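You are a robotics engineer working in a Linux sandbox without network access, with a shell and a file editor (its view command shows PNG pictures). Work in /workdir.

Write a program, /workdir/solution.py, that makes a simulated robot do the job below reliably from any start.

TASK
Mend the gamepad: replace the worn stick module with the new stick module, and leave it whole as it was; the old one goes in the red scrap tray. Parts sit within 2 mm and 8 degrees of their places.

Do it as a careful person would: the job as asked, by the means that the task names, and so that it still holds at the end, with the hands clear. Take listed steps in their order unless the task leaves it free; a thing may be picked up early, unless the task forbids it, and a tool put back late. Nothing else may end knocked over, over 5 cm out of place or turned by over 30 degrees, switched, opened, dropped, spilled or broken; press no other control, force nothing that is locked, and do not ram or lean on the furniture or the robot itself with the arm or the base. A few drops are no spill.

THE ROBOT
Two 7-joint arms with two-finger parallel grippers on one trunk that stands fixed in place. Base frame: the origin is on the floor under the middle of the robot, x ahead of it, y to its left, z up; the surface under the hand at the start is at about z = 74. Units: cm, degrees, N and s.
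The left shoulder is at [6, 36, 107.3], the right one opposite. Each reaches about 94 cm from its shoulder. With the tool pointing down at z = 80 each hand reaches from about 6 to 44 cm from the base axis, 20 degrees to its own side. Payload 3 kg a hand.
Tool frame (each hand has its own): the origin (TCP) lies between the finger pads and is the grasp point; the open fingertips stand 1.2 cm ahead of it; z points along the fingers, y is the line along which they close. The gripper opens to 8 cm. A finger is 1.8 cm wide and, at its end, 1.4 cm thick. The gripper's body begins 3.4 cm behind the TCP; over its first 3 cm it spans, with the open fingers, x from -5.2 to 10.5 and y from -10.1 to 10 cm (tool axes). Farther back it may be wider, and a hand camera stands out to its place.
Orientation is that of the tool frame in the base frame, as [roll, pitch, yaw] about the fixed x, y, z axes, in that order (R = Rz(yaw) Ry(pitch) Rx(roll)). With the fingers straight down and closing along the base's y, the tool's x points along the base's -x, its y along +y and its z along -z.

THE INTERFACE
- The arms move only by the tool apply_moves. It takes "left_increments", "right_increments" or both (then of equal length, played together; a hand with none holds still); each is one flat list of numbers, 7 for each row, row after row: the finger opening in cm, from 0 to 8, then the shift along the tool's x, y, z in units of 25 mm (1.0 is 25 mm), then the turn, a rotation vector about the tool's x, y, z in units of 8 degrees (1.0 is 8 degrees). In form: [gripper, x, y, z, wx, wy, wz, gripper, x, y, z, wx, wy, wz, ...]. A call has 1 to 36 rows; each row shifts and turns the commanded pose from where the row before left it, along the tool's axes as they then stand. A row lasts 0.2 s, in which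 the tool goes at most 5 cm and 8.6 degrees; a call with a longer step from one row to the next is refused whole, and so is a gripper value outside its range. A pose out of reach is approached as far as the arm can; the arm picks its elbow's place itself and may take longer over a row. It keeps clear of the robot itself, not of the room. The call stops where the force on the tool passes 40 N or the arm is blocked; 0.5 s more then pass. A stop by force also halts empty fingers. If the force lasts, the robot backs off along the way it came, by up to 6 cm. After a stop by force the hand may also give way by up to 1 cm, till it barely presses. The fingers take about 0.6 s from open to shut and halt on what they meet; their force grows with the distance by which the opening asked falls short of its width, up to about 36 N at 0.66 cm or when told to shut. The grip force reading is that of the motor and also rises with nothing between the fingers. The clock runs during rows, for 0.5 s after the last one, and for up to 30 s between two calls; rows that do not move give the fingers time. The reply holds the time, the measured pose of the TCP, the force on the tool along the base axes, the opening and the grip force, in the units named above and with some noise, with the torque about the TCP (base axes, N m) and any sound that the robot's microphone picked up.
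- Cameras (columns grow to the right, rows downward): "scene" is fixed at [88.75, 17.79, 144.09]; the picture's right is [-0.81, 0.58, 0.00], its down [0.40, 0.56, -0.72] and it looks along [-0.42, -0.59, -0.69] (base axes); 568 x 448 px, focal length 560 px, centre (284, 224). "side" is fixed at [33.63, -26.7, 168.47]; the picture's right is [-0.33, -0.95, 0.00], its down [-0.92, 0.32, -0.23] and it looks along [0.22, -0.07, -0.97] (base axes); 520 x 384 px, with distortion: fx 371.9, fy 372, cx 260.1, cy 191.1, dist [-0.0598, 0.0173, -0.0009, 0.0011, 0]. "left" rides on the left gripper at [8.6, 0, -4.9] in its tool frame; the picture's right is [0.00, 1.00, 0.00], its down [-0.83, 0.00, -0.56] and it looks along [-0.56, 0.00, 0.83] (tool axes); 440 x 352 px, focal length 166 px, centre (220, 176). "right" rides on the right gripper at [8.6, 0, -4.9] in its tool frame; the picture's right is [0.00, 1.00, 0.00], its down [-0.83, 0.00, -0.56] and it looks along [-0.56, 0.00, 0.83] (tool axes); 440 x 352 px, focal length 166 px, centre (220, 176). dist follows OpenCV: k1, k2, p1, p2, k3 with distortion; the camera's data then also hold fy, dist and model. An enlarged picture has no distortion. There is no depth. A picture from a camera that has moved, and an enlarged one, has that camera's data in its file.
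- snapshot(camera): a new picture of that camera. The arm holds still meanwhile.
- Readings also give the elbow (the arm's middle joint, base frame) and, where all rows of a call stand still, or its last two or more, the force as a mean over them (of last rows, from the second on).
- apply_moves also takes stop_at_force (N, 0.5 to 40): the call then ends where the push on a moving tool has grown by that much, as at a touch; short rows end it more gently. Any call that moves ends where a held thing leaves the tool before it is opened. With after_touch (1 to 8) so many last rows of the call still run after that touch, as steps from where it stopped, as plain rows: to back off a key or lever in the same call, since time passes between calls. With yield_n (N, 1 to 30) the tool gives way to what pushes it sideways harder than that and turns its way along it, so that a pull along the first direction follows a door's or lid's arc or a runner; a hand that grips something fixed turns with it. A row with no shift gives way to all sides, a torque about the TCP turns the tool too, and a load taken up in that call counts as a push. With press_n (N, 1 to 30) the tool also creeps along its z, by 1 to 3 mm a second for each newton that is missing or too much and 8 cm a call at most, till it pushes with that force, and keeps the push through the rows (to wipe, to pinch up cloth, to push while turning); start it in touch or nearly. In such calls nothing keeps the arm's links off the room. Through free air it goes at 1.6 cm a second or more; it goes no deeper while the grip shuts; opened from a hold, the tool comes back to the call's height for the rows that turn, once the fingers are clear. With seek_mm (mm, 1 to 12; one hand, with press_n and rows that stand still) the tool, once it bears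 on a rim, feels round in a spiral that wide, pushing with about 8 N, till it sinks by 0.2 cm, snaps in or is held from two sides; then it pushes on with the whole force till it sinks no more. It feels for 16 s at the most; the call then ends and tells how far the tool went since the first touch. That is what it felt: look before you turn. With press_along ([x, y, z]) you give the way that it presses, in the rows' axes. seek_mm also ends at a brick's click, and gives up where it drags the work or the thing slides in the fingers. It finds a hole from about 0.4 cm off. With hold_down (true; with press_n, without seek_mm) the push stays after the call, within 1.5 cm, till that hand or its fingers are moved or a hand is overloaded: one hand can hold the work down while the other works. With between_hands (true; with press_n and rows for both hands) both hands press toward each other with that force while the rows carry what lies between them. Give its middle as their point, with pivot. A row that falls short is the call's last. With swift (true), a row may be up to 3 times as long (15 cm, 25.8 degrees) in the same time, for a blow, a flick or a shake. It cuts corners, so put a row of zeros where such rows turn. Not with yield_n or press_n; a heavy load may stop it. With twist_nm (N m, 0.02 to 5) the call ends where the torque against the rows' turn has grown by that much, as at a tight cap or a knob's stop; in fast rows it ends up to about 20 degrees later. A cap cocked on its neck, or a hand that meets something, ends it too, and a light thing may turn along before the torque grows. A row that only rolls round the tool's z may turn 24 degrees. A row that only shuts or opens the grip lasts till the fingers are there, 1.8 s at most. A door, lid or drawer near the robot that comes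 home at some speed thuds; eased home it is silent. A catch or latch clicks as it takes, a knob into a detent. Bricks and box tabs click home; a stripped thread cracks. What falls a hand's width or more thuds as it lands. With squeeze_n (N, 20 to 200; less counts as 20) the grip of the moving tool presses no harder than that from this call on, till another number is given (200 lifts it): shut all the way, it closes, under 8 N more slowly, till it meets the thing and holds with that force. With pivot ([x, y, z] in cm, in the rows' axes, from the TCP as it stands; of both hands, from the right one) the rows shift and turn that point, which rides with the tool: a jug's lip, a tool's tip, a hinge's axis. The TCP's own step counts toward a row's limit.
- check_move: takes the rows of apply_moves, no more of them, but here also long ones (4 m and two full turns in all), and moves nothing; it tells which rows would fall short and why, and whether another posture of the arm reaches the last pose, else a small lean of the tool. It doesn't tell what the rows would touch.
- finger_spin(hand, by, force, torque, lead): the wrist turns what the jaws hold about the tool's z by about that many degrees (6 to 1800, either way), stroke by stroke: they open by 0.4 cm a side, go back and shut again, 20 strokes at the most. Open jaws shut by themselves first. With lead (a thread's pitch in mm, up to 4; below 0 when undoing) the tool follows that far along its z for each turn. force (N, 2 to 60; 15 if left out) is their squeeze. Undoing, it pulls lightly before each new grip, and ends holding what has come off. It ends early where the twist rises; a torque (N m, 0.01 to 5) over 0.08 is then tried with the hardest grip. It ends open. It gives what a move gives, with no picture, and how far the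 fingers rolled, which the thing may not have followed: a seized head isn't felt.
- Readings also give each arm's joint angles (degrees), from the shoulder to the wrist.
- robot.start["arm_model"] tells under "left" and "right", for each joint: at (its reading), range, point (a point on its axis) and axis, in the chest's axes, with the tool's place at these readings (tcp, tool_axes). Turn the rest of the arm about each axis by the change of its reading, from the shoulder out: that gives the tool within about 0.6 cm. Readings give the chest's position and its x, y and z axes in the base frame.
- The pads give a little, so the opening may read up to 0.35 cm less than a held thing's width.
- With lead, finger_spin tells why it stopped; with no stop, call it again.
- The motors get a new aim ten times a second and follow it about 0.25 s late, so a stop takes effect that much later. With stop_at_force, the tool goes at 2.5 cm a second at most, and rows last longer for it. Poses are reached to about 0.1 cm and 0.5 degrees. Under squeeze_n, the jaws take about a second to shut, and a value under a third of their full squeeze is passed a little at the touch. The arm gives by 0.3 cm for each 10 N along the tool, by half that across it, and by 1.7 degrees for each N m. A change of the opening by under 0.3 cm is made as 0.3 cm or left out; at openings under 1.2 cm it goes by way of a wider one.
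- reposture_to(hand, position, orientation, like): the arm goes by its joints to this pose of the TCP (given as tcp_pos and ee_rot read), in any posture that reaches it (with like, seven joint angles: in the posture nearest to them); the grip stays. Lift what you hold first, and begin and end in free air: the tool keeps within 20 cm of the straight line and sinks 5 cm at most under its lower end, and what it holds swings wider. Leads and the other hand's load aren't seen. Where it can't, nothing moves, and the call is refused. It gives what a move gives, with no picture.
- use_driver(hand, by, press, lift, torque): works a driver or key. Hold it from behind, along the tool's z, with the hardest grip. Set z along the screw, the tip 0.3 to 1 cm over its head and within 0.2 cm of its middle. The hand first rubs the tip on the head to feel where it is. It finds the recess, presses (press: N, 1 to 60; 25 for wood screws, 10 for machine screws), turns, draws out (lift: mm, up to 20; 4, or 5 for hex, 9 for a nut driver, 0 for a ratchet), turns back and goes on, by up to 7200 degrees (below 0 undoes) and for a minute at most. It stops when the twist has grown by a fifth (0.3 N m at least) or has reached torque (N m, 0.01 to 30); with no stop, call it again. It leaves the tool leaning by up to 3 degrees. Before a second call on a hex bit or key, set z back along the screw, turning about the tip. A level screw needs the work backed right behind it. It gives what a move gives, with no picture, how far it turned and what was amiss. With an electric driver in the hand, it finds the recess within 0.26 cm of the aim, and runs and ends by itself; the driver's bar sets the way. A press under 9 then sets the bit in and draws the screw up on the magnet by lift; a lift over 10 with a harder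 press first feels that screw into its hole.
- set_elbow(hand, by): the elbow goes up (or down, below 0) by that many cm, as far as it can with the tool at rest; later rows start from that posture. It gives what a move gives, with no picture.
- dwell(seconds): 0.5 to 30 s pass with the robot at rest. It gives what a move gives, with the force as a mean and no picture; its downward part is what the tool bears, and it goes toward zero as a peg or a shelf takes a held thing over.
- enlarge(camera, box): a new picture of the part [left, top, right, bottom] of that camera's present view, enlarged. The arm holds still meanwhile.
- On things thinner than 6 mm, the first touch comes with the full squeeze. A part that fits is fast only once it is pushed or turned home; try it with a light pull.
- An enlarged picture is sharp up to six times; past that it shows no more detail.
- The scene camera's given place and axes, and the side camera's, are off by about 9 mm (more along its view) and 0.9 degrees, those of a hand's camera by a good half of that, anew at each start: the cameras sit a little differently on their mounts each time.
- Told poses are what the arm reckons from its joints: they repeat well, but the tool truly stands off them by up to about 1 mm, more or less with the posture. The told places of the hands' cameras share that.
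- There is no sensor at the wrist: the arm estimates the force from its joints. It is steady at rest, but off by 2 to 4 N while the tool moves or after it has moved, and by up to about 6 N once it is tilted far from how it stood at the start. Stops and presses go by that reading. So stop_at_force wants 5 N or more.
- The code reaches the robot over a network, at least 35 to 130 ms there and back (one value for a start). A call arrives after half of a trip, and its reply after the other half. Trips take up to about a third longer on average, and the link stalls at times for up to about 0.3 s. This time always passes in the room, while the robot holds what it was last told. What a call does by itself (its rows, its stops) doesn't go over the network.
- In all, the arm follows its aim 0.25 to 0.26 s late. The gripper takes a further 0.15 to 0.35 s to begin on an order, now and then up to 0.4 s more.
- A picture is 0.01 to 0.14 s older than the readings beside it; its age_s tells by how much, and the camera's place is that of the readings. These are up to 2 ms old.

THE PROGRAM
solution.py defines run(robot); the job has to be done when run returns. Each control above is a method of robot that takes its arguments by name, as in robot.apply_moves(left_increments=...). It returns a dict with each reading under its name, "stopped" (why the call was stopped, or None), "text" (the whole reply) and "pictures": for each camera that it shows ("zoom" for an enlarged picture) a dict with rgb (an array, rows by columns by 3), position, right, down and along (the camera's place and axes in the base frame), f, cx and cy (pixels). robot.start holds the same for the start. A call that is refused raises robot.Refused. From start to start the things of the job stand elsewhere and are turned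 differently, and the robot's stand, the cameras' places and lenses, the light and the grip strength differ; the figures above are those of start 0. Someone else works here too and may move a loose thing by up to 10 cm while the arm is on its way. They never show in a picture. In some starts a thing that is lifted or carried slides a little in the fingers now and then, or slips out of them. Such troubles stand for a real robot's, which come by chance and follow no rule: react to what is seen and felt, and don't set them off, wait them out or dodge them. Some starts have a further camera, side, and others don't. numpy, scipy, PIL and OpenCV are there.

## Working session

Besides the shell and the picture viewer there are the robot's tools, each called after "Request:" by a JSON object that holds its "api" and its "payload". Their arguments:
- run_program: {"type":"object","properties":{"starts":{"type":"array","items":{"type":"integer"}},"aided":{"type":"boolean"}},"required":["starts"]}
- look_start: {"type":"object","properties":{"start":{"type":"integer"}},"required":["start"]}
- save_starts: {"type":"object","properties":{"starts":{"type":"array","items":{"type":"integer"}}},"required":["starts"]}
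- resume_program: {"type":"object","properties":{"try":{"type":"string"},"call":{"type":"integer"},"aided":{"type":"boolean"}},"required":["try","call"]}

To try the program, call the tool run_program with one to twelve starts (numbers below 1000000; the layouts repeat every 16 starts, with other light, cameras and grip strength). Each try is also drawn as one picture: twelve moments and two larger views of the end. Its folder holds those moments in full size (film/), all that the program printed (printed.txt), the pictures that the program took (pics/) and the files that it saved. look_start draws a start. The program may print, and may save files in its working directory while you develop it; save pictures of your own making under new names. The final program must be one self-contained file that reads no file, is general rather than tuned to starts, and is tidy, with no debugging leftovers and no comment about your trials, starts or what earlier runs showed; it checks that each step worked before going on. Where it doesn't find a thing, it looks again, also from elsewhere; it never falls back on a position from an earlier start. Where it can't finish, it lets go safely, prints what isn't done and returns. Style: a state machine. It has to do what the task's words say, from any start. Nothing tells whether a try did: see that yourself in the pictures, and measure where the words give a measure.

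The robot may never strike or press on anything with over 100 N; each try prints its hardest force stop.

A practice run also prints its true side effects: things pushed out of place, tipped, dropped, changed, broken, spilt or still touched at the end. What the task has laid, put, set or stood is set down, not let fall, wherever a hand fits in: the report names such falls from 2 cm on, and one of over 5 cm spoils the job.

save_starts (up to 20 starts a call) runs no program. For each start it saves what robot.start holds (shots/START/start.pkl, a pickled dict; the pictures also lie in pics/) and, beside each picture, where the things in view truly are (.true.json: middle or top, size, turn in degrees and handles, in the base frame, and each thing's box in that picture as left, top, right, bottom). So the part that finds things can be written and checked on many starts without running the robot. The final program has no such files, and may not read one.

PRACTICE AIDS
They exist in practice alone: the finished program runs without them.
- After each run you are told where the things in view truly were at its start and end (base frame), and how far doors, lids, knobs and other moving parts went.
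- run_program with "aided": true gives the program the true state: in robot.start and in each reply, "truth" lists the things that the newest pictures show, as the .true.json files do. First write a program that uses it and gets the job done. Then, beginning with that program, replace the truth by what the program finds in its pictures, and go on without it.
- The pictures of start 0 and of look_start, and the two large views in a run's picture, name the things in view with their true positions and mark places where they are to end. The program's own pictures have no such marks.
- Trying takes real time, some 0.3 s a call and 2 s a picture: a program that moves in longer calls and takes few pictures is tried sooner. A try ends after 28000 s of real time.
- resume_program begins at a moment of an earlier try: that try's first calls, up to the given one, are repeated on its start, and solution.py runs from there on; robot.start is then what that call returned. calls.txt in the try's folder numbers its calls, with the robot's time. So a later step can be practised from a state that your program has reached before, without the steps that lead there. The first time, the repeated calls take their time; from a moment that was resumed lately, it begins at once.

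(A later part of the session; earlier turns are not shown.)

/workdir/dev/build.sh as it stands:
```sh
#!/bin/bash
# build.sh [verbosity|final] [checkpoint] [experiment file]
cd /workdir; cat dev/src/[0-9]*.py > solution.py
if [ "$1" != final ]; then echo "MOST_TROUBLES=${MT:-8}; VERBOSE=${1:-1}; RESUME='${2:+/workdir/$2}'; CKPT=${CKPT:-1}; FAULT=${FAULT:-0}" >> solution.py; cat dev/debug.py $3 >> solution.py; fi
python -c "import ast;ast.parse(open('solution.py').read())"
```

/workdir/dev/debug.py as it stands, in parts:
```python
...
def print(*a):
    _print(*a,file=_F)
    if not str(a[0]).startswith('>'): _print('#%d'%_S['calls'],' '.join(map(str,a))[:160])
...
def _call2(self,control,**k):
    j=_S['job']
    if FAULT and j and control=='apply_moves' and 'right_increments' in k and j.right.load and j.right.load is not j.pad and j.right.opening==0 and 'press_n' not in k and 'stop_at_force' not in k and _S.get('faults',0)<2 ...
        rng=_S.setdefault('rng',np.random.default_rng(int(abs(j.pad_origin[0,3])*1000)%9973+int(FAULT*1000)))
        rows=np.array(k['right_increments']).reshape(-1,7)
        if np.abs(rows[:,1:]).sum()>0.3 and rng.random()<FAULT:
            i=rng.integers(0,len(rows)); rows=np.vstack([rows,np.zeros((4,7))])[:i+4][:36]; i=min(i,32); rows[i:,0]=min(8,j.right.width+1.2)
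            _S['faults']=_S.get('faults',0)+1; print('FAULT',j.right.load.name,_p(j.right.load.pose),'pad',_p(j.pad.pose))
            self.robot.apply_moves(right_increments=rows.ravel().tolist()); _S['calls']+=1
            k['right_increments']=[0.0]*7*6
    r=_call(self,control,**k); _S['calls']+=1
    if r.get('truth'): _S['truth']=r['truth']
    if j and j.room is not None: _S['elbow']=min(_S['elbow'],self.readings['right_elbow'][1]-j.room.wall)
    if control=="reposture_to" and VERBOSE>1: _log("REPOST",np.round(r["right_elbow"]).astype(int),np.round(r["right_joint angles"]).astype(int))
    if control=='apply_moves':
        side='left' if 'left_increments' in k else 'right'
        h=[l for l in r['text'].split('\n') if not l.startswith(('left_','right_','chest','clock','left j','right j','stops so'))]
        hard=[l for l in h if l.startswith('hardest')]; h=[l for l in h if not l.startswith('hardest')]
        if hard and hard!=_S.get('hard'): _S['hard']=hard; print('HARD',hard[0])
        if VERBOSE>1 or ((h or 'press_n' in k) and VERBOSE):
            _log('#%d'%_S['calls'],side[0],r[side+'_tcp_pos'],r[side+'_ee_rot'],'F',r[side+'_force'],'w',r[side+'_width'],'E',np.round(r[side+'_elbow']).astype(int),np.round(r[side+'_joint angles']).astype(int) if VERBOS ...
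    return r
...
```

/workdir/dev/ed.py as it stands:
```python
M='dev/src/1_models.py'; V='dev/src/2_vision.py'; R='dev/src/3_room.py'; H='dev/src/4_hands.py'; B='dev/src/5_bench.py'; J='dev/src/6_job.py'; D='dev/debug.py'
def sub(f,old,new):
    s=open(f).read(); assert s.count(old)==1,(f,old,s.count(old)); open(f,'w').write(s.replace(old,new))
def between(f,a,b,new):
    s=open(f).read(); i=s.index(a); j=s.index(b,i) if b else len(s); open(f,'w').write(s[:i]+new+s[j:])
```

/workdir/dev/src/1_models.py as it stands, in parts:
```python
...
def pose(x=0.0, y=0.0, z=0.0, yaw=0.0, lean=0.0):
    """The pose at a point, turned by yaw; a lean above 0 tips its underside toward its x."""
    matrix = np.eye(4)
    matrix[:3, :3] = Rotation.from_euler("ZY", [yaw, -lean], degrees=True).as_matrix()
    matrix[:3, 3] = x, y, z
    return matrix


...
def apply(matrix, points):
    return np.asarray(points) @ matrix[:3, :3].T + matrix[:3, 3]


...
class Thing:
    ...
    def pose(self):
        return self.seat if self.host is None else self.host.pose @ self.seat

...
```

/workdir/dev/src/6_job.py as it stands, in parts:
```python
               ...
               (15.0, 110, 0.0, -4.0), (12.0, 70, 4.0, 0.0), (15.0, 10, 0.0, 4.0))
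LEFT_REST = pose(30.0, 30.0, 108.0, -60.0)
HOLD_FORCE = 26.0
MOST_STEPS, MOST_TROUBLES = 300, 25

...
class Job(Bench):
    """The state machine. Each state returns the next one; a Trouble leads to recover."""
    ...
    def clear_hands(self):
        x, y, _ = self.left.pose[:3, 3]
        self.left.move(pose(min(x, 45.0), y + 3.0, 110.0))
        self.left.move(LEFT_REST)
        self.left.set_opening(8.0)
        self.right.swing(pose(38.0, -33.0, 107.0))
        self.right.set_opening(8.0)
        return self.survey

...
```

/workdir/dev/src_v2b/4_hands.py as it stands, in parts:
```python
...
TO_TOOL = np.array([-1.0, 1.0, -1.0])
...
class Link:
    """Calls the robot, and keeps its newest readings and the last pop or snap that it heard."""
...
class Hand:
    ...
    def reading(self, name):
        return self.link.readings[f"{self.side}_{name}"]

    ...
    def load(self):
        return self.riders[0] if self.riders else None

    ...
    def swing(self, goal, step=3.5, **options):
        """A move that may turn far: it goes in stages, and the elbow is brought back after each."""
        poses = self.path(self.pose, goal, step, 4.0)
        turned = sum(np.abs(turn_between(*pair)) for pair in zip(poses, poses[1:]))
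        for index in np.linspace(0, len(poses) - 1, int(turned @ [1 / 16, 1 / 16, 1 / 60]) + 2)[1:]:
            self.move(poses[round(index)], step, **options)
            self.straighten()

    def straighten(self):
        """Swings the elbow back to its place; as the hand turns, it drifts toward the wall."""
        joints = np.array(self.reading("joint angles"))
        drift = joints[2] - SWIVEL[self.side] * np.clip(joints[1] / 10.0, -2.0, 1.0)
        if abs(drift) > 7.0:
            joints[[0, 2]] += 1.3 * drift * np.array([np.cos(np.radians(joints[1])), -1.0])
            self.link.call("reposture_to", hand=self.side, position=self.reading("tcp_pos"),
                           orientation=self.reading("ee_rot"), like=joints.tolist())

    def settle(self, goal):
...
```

```bash
cd /workdir && grep -l "leant" runs/*/log.txt | tr '\n' ' '; echo; grep -h -o "the [a-z]* [a-z ]* leant on [a-z ]*, up to [0-9]* N" runs/*/log.txt | sort | uniq -c | sort -rn | head; for f in $(grep -l leant runs/0[6-9]*/log.txt runs/1*/log.txt); do echo $f; grep leant $f | head -3 | cut -c1-230; done; echo; cat runs/0[6-9]*/log.txt runs/1*/log.txt | grep '^ *#' | sed 's/.*} //' | tr '|' '\n' | sed 's/[-0-9.]\+/N/g; s/^ *//; s/ *$//' | sort | uniq -c | sort -rn | head -30
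```

```text
runs/034_start2/log.txt runs/034_start3/log.txt runs/034_start6/log.txt runs/035_start2/log.txt runs/038_start2/log.txt runs/047_start49/log.txt runs/048_start49/log.txt runs/051_start49/log.txt runs/056_start61/log.txt 
      3 the right forearm leant on something, up to 46 N
      3 the right forearm leant on something, up to 15 N
      2 the right forearm leant on something, up to 48 N
      2 the right forearm leant on something, up to 47 N
      2 the right forearm leant on something, up to 40 N
      2 the right forearm leant on something, up to 25 N
      2 the right forearm leant on something, up to 12 N
      1 the right forearm leant on something, up to 92 N
      1 the right forearm leant on something, up to 44 N
      1 the right forearm leant on something, up to 4 N

   8836 
    424 stopped in row N (right hand): TOUCH
    303 heard: snap
    297 heard: pop
    203 stopped in row N (left hand): TOUCH
     76 the right tool went since the first touch: [N, N, N]
     65 stopped in row N (right hand): it sank and bears again, or is held from two sides
     14 stopped in row N (right hand): the held thing left the tool
      1 stopped in row N (right hand): the force on the tool passed its limit at N N (the readings are from after the stop)
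```

Request:
{"api": "save_starts", "payload": {"starts": [200,201,202,203,204,205,206,207,208,209,210,211,212,213,214,215,216,217,218,219]}}

```text
shots/200: start.pkl, pics/000_scene.true.json, pics/000_right.true.json, pics/000_left.true.json, pics/000_side.true.json
shots/201: start.pkl, pics/000_scene.true.json, pics/000_right.true.json, pics/000_left.true.json, pics/000_side.true.json
shots/202: start.pkl, pics/000_scene.true.json, pics/000_right.true.json, pics/000_left.true.json, pics/000_side.true.json
shots/203: start.pkl, pics/000_scene.true.json, pics/000_right.true.json, pics/000_left.true.json, pics/000_side.true.json
shots/204: start.pkl, pics/000_scene.true.json, pics/000_right.true.json, pics/000_left.true.json, pics/000_side.true.json
shots/205: start.pkl, pics/000_scene.true.json, pics/000_right.true.json, pics/000_left.true.json, pics/000_side.true.json
shots/206: start.pkl, pics/000_scene.true.json, pics/000_right.true.json, pics/000_left.true.json, pics/000_side.true.json
shots/207: start.pkl, pics/000_scene.true.json, pics/000_right.true.json, pics/000_left.true.json, pics/000_side.true.json
shots/208: start.pkl, pics/000_scene.true.json, pics/000_right.true.json, pics/000_left.true.json, pics/000_side.true.json
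shots/209: start.pkl, pics/000_scene.true.json, pics/000_right.true.json, pics/000_left.true.json, pics/000_side.true.json
shots/210: start.pkl, pics/000_scene.true.json, pics/000_right.true.json, pics/000_left.true.json, pics/000_side.true.json
shots/211: start.pkl, pics/000_scene.true.json, pics/000_right.true.json, pics/000_left.true.json, pics/000_side.true.json
shots/212: start.pkl, pics/000_scene.true.json, pics/000_right.true.json, pics/000_left.true.json, pics/000_side.true.json
shots/213: start.pkl, pics/000_scene.true.json, pics/000_right.true.json, pics/000_left.true.json, pics/000_side.true.json
shots/214: start.pkl, pics/000_scene.true.json, pics/000_right.true.json, pics/000_left.true.json, pics/000_side.true.json
shots/215: start.pkl, pics/000_scene.true.json, pics/000_right.true.json, pics/000_left.true.json, pics/000_side.true.json
shots/216: start.pkl, pics/000_scene.true.json, pics/000_right.true.json, pics/000_left.true.json, pics/000_side.true.json
shots/217: start.pkl, pics/000_scene.true.json, pics/000_right.true.json, pics/000_left.true.json, pics/000_side.true.json
shots/218: start.pkl, pics/000_scene.true.json, pics/000_right.true.json, pics/000_left.true.json, pics/000_side.true.json
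shots/219: start.pkl, pics/000_scene.true.json, pics/000_right.true.json, pics/000_left.true.json, pics/000_side.true.json
```

Request:
{"api": "save_starts", "payload": {"starts": [220,221,222,223,224,225,226,227,228,229,230,231,232,233,234,235,236,237,238,239]}}

```text
shots/220: start.pkl, pics/000_scene.true.json, pics/000_right.true.json, pics/000_left.true.json, pics/000_side.true.json
shots/221: start.pkl, pics/000_scene.true.json, pics/000_right.true.json, pics/000_left.true.json, pics/000_side.true.json
shots/222: start.pkl, pics/000_scene.true.json, pics/000_right.true.json, pics/000_left.true.json, pics/000_side.true.json
shots/223: start.pkl, pics/000_scene.true.json, pics/000_right.true.json, pics/000_left.true.json, pics/000_side.true.json
shots/224: start.pkl, pics/000_scene.true.json, pics/000_right.true.json, pics/000_left.true.json, pics/000_side.true.json
shots/225: start.pkl, pics/000_scene.true.json, pics/000_right.true.json, pics/000_left.true.json, pics/000_side.true.json
shots/226: start.pkl, pics/000_scene.true.json, pics/000_right.true.json, pics/000_left.true.json, pics/000_side.true.json
shots/227: start.pkl, pics/000_scene.true.json, pics/000_right.true.json, pics/000_left.true.json, pics/000_side.true.json
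shots/228: start.pkl, pics/000_scene.true.json, pics/000_right.true.json, pics/000_left.true.json, pics/000_side.true.json
shots/229: start.pkl, pics/000_scene.true.json, pics/000_right.true.json, pics/000_left.true.json, pics/000_side.true.json
shots/230: start.pkl, pics/000_scene.true.json, pics/000_right.true.json, pics/000_left.true.json, pics/000_side.true.json
shots/231: start.pkl, pics/000_scene.true.json, pics/000_right.true.json, pics/000_left.true.json, pics/000_side.true.json
shots/232: start.pkl, pics/000_scene.true.json, pics/000_right.true.json, pics/000_left.true.json, pics/000_side.true.json
shots/233: start.pkl, pics/000_scene.true.json, pics/000_right.true.json, pics/000_left.true.json, pics/000_side.true.json
shots/234: start.pkl, pics/000_scene.true.json, pics/000_right.true.json, pics/000_left.true.json, pics/000_side.true.json
shots/235: start.pkl, pics/000_scene.true.json, pics/000_right.true.json, pics/000_left.true.json, pics/000_side.true.json
shots/236: start.pkl, pics/000_scene.true.json, pics/000_right.true.json, pics/000_left.true.json, pics/000_side.true.json
shots/237: start.pkl, pics/000_scene.true.json, pics/000_right.true.json, pics/000_left.true.json, pics/000_side.true.json
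shots/238: start.pkl, pics/000_scene.true.json, pics/000_right.true.json, pics/000_left.true.json, pics/000_side.true.json
shots/239: start.pkl, pics/000_scene.true.json, pics/000_right.true.json, pics/000_left.true.json, pics/000_side.true.json
```

```bash
cd /workdir && cat > dev/exp/posture.py <<'E'
import pickle,glob,json,numpy as np
from scipy.spatial.transform import Rotation as R
def fk(m,q,chest):
    P=np.array(m['point']+[m['tcp']],float); A=np.array(m['axis'],float)
    for k in range(7):
        r=R.from_rotvec(A[k]*np.radians(q[k]-m['at'][k])); P[k+1:]=P[k]+r.apply(P[k+1:]-P[k]); A[k+1:]=r.apply(A[k+1:]) if k<6 else A[k+1:]
    return P+chest
goal=np.array([-1,-42,6,157,4,66,1.])
rows=[];L=[]
for d in glob.glob('shots/*'):
    s=pickle.load(open(d+'/start.pkl','rb')); n=int(d.split('/')[1]); m=s['arm_model']['right']
    t=json.load(open(d+'/pics/000_scene.true.json')); t=t if isinstance(t,list) else t['things']
    lead=[x['centre'][1] for x in t if x['name']=='blue lead']
    q=np.array(m['at']); Ps=np.array([fk(m,q+(goal-q)*u,np.array(s['chest position'])) for u in np.linspace(0,1,21)])
    rows.append((round(Ps[0,3,1],1),n,n%16,lead,[round(x) for x in s['right_tcp_pos']],'elbow min y %.1f'%Ps[:,3,1].min(),'tcp min y %.1f z %.1f'%(Ps[:,7,1].min(),Ps[:,7,2].min())))
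    L.append([*s['left_tcp_pos'],*s['left_elbow'],*s['left_joint angles']])
for r in sorted(rows)[:14]: print(*r)
np.set_printoptions(precision=0,suppress=True,linewidth=200); L=np.array(L); print(L.min(0)); print(L.max(0)); print(len(rows))
E
python dev/exp/posture.py
```

```text
-46.4 31413 5 [0.0] [30, -47, 102] elbow min y -46.4 tcp min y -47.1 z 102.0
-44.3 3 3 [0.0] [32, -46, 104] elbow min y -44.3 tcp min y -45.9 z 104.1
-41.5 2 2 [5.0] [34, -45, 104] elbow min y -41.5 tcp min y -44.7 z 103.7
-41.3 232 8 [5.0] [34, -45, 101] elbow min y -41.3 tcp min y -44.6 z 101.0
-41.1 211 3 [0.0] [33, -46, 106] elbow min y -41.1 tcp min y -45.5 z 105.7
-41.0 6 6 [5.0] [27, -41, 109] elbow min y -41.0 tcp min y -40.5 z 106.6
-40.8 4 4 [5.0] [26, -41, 109] elbow min y -40.8 tcp min y -40.7 z 106.6
-40.6 205 13 [5.0] [30, -42, 109] elbow min y -40.6 tcp min y -41.7 z 106.6
-40.6 209 1 [5.0] [35, -44, 103] elbow min y -40.6 tcp min y -43.8 z 103.0
-40.6 234 10 [0.0] [30, -42, 109] elbow min y -40.6 tcp min y -41.7 z 106.6
-40.6 239 15 [5.0] [35, -44, 104] elbow min y -40.6 tcp min y -43.8 z 104.0
-40.5 15 15 [5.0] [27, -40, 109] elbow min y -40.5 tcp min y -40.1 z 106.6
-40.5 228 4 [5.0] [30, -42, 109] elbow min y -40.5 tcp min y -42.0 z 106.6
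-40.4 20 4 [5.0] [28, -39, 105] elbow min y -40.4 tcp min y -39.2 z 104.7
[ 41. -11.  98.   5.  21. 129.  26. -14.  -2.  80.  -9.  51.  27.]
[ 67.   5. 109.  27.  35. 140.  49.  34.  16. 135.   3.  71.  51.]
73
```

```bash
cd /workdir && python - <<'E'
exec(open('dev/ed.py').read())
sub(H,'''            self.link.call("reposture_to", hand=self.side, position=self.reading("tcp_pos"),
                           orientation=self.reading("ee_rot"), like=joints.tolist())
''','''            self.reposture(self.pose, joints.tolist())

    def reposture(self, goal, joints):
        """Goes by the joints to the pose, in the posture that is nearest to the given one."""
        angles = Rotation.from_matrix(goal[:3, :3] * TO_TOOL).as_euler("xyz", degrees=True)
        self.link.call("reposture_to", hand=self.side, position=goal[:3, 3].tolist(),
                       orientation=angles.tolist(), like=joints)
''')
sub(J,'''LEFT_REST = pose(30.0, 30.0, 108.0, -60.0)
''','''LEFT_REST = pose(30.0, 30.0, 108.0, -60.0)
READY, READY_JOINTS = pose(38.0, -33.0, 107.0), [-1.0, -42.0, 6.0, 157.0, 4.0, 66.0, 1.0]
''')
sub(J,'''        self.right.swing(pose(38.0, -33.0, 107.0))
''','''        if not self.survey_views:
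            # From a folded posture, a straight move would swing the forearm into the wall.
            with contextlib.suppress(Trouble):
                self.right.reposture(READY, READY_JOINTS)
        self.right.swing(READY)
''')
sub(D,'''    if control=="reposture_to" and VERBOSE>1''','''    for l in r['text'].split('\\n'):
        if 'leant' in l or 'blocked' in l: print('LEAN',control,l[:90],np.round(r['right_elbow']),np.round(r['left_elbow']))
    if control=="reposture_to" and VERBOSE>1''')
E
cat > dev/exp/e47.py <<'E'
def run(robot):
    job=Job(robot); c=Link.call
    def call(self,control,**k):
        r=c(self,control,**k)
        if k.get('hand')=='right' or ('right_increments' in k and not job.survey_views):
            _print(control[:6],r['right_tcp_pos'],[round(x) for x in r['right_joint angles']],[round(x) for x in r['right_elbow']],[l for l in r['text'].split('\n') if not l.startswith(('left_','right_','chest','clock','right j'))])
        return r
    Link.call=call
    job.clear_hands()
E
CKPT=0 dev/build.sh 0 "" dev/exp/e47.py
```

```text
(no output)
```

Request:
{"api": "run_program", "payload": {"starts": [31413,3,4], "aided": true}}

```text
start 31413: the program ran to its end; ended at 8 s after 5 calls; force stops 0; side effects: none; picture: runs/123_start31413/film.png
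truly, at the start (base frame, cm): gamepad shell middle [68.8, -41.3, 75.9], turned -117.0 degrees; stick module middle [77.6, -25.7, 76.0], turned -71.0 degrees; faceplate middle [70.6, -42.3, 76.8], turned -117.0 degrees; thumb cap middle [70.6, -40.1, 78.1], turned -117.0 degrees; thumb cap middle [68.9, -43.5, 78.1], turned -117.0 degrees; direction disc middle [73.3, -38.2, 77.7], turned -117.0 degrees; red scrap tray top [56.0, -24.2, 74.4], turned 54.0 degrees; blue lead middle [51.2, 0.0, 74.3]; blue plug middle [62.4, -2.4, 74.6], turned -90.0 degrees; blue plug middle [62.4, 2.4, 74.6], turned -90.0 degrees; orange lead middle [51.2, 11.0, 74.3]; orange plug middle [62.4, 8.6, 74.5], turned -90.0 degrees; red scrap tray middle [56.0, -24.2, 75.0], turned -126.0 degrees; orange plug middle [62.4, 13.4, 74.5], turned -90.0 degrees; green lead middle [51.2, 22.0, 74.3]; green plug middle [62.7, 19.6, 74.6], turned -90.0 degrees
truly, at the end (base frame, cm): gamepad shell middle [68.8, -41.3, 75.9], turned -117.0 degrees; stick module middle [77.6, -25.7, 76.0], turned -71.0 degrees; faceplate middle [70.6, -42.3, 76.8], turned -117.0 degrees; thumb cap middle [70.6, -40.1, 78.1], turned -117.0 degrees; thumb cap middle [68.9, -43.5, 78.1], turned -117.0 degrees; direction disc middle [73.3, -38.2, 77.7], turned -117.0 degrees; red scrap tray top [56.0, -24.2, 74.4], turned 54.0 degrees; red scrap tray middle [56.0, -24.2, 75.0], turned -126.0 degrees; green lead middle [51.2, 22.0, 74.3]; small spray bottle middle [59.0, 44.5, 79.3], turned -90.0 degrees; orange lead middle [51.2, 11.0, 74.3]
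repost [38.06, -32.99, 107.01] [-1, -42, 6, 157, 4, 65, 2] [-9, -35, 136] []
apply_ [37.98, -33.02, 107.02] [-1, -42, 6, 157, 4, 66, 1] [-9, -35, 136] []
repost [37.99, -33.03, 107.02] [-9, -43, 13, 156, 10, 66, -4] [-9, -32, 136] []

start 3: the program ran to its end; ended at 8 s after 5 calls; force stops 0; side effects: none; picture: runs/123_start3/film.png
truly, at the start (base frame, cm): gamepad shell middle [67.4, -40.4, 75.9], turned -100.0 degrees; stick module middle [71.1, -18.0, 76.0], turned -96.0 degrees; faceplate middle [69.4, -40.7, 76.8], turned -100.0 degrees; thumb cap middle [68.8, -38.7, 78.1], turned -100.0 degrees; thumb cap middle [68.2, -42.4, 78.1], turned -100.0 degrees; direction disc middle [70.8, -36.1, 77.7], turned -100.0 degrees; red scrap tray top [59.5, -19.1, 74.4], turned -149.0 degrees; blue lead middle [51.2, 0.0, 74.3]; blue plug middle [62.4, -2.4, 74.6], turned -90.0 degrees; blue plug middle [62.4, 2.4, 74.6], turned -90.0 degrees; orange lead middle [51.2, 11.0, 74.3]; red scrap tray middle [59.5, -19.1, 75.0], turned 31.0 degrees; orange plug middle [62.4, 8.6, 74.5], turned -90.0 degrees; orange plug middle [62.4, 13.4, 74.5], turned -90.0 degrees; pink parts holder middle [71.1, -18.0, 74.5], turned -96.0 degrees; green lead middle [51.2, 22.0, 74.3]
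truly, at the end (base frame, cm): gamepad shell middle [67.4, -40.4, 75.9], turned -100.0 degrees; stick module middle [71.1, -18.0, 76.0], turned -96.0 degrees; faceplate middle [69.4, -40.7, 76.8], turned -100.0 degrees; thumb cap middle [68.8, -38.7, 78.1], turned -100.0 degrees; thumb cap middle [68.2, -42.4, 78.1], turned -100.0 degrees; direction disc middle [70.8, -36.1, 77.7], turned -100.0 degrees; red scrap tray top [59.5, -19.1, 74.4], turned -149.0 degrees; green lead middle [51.2, 22.0, 74.3]; red scrap tray middle [59.5, -19.1, 75.0], turned 31.0 degrees; orange lead middle [51.2, 11.0, 74.3]
repost [37.99, -33.01, 106.99] [-1, -42, 6, 157, 4, 65, 2] [-9, -35, 136] []
apply_ [37.98, -33.0, 107.0] [-1, -42, 6, 157, 4, 65, 1] [-9, -35, 136] []
repost [38.0, -33.01, 107.0] [-9, -43, 13, 156, 10, 66, -4] [-9, -32, 136] []

start 4: the program ran to its end; ended at 8 s after 5 calls; force stops 0; side effects: none; picture: runs/123_start4/film.png
truly, at the start (base frame, cm): gamepad shell middle [49.1, -36.5, 75.9], turned -90.0 degrees; stick module middle [55.1, -14.4, 76.0], turned -103.0 degrees; faceplate middle [51.1, -36.5, 76.8], turned -90.0 degrees; thumb cap middle [50.2, -34.6, 78.1], turned -90.0 degrees; thumb cap middle [50.2, -38.4, 78.1], turned -90.0 degrees; direction disc middle [51.7, -31.7, 77.7], turned -90.0 degrees; red scrap tray top [45.0, -9.5, 74.4], turned 90.0 degrees; blue plug middle [47.4, 2.6, 74.6], turned -90.0 degrees; red scrap tray middle [45.0, -9.5, 75.0], turned -90.0 degrees; blue plug middle [47.4, 7.4, 74.6], turned -90.0 degrees; pink parts holder middle [55.1, -14.4, 74.5], turned -103.0 degrees; blue lead middle [36.2, 5.0, 74.3]; orange plug middle [47.4, 13.6, 74.5], turned -90.0 degrees; orange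 plug middle [47.4, 18.4, 74.5], turned -90.0 degrees; orange lead middle [36.2, 16.0, 74.3]; green plug middle [47.7, 24.6, 74.6], turned -90.0 degrees
truly, at the end (base frame, cm): gamepad shell middle [49.1, -36.5, 75.9], turned -90.0 degrees; stick module middle [55.1, -14.4, 76.0], turned -103.0 degrees; faceplate middle [51.1, -36.5, 76.8], turned -90.0 degrees; thumb cap middle [50.2, -34.6, 78.1], turned -90.0 degrees; thumb cap middle [50.2, -38.4, 78.1], turned -90.0 degrees; direction disc middle [51.7, -31.7, 77.7], turned -90.0 degrees; red scrap tray top [45.0, -9.5, 74.4], turned 90.0 degrees; green lead middle [36.2, 27.0, 74.3]; orange lead middle [36.2, 16.0, 74.3]; green plug middle [47.7, 29.4, 74.6], turned -90.0 degrees; green plug middle [47.7, 24.6, 74.6], turned -90.0 degrees; orange plug middle [47.4, 18.4, 74.5], turned -90.0 degrees; red scrap tray middle [45.0, -9.5, 75.0], turned -90.0 degrees; orange plug middle [47.4, 13.6, 74.5], turned -90.0 degrees; pink parts holder middle [55.1, -14.4, 74.5], turned -103.0 degrees; blue lead middle [36.2, 5.0, 74.3]
repost [37.98, -32.99, 106.98] [-1, -42, 6, 157, 4, 65, 2] [-9, -35, 136] []
apply_ [37.97, -33.0, 106.98] [-1, -42, 6, 157, 5, 65, 1] [-9, -35, 136] []
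repost [37.97, -32.99, 106.98] [-9, -43, 13, 157, 10, 66, -4] [-9, -32, 136] []
```

```bash
cd /workdir && du -sh runs | tail -1; df -h /workdir | tail -1; MT=25 dev/build.sh 1
```

```text
16G	runs
/dev/vda        252G   18G   64G  22% /
```

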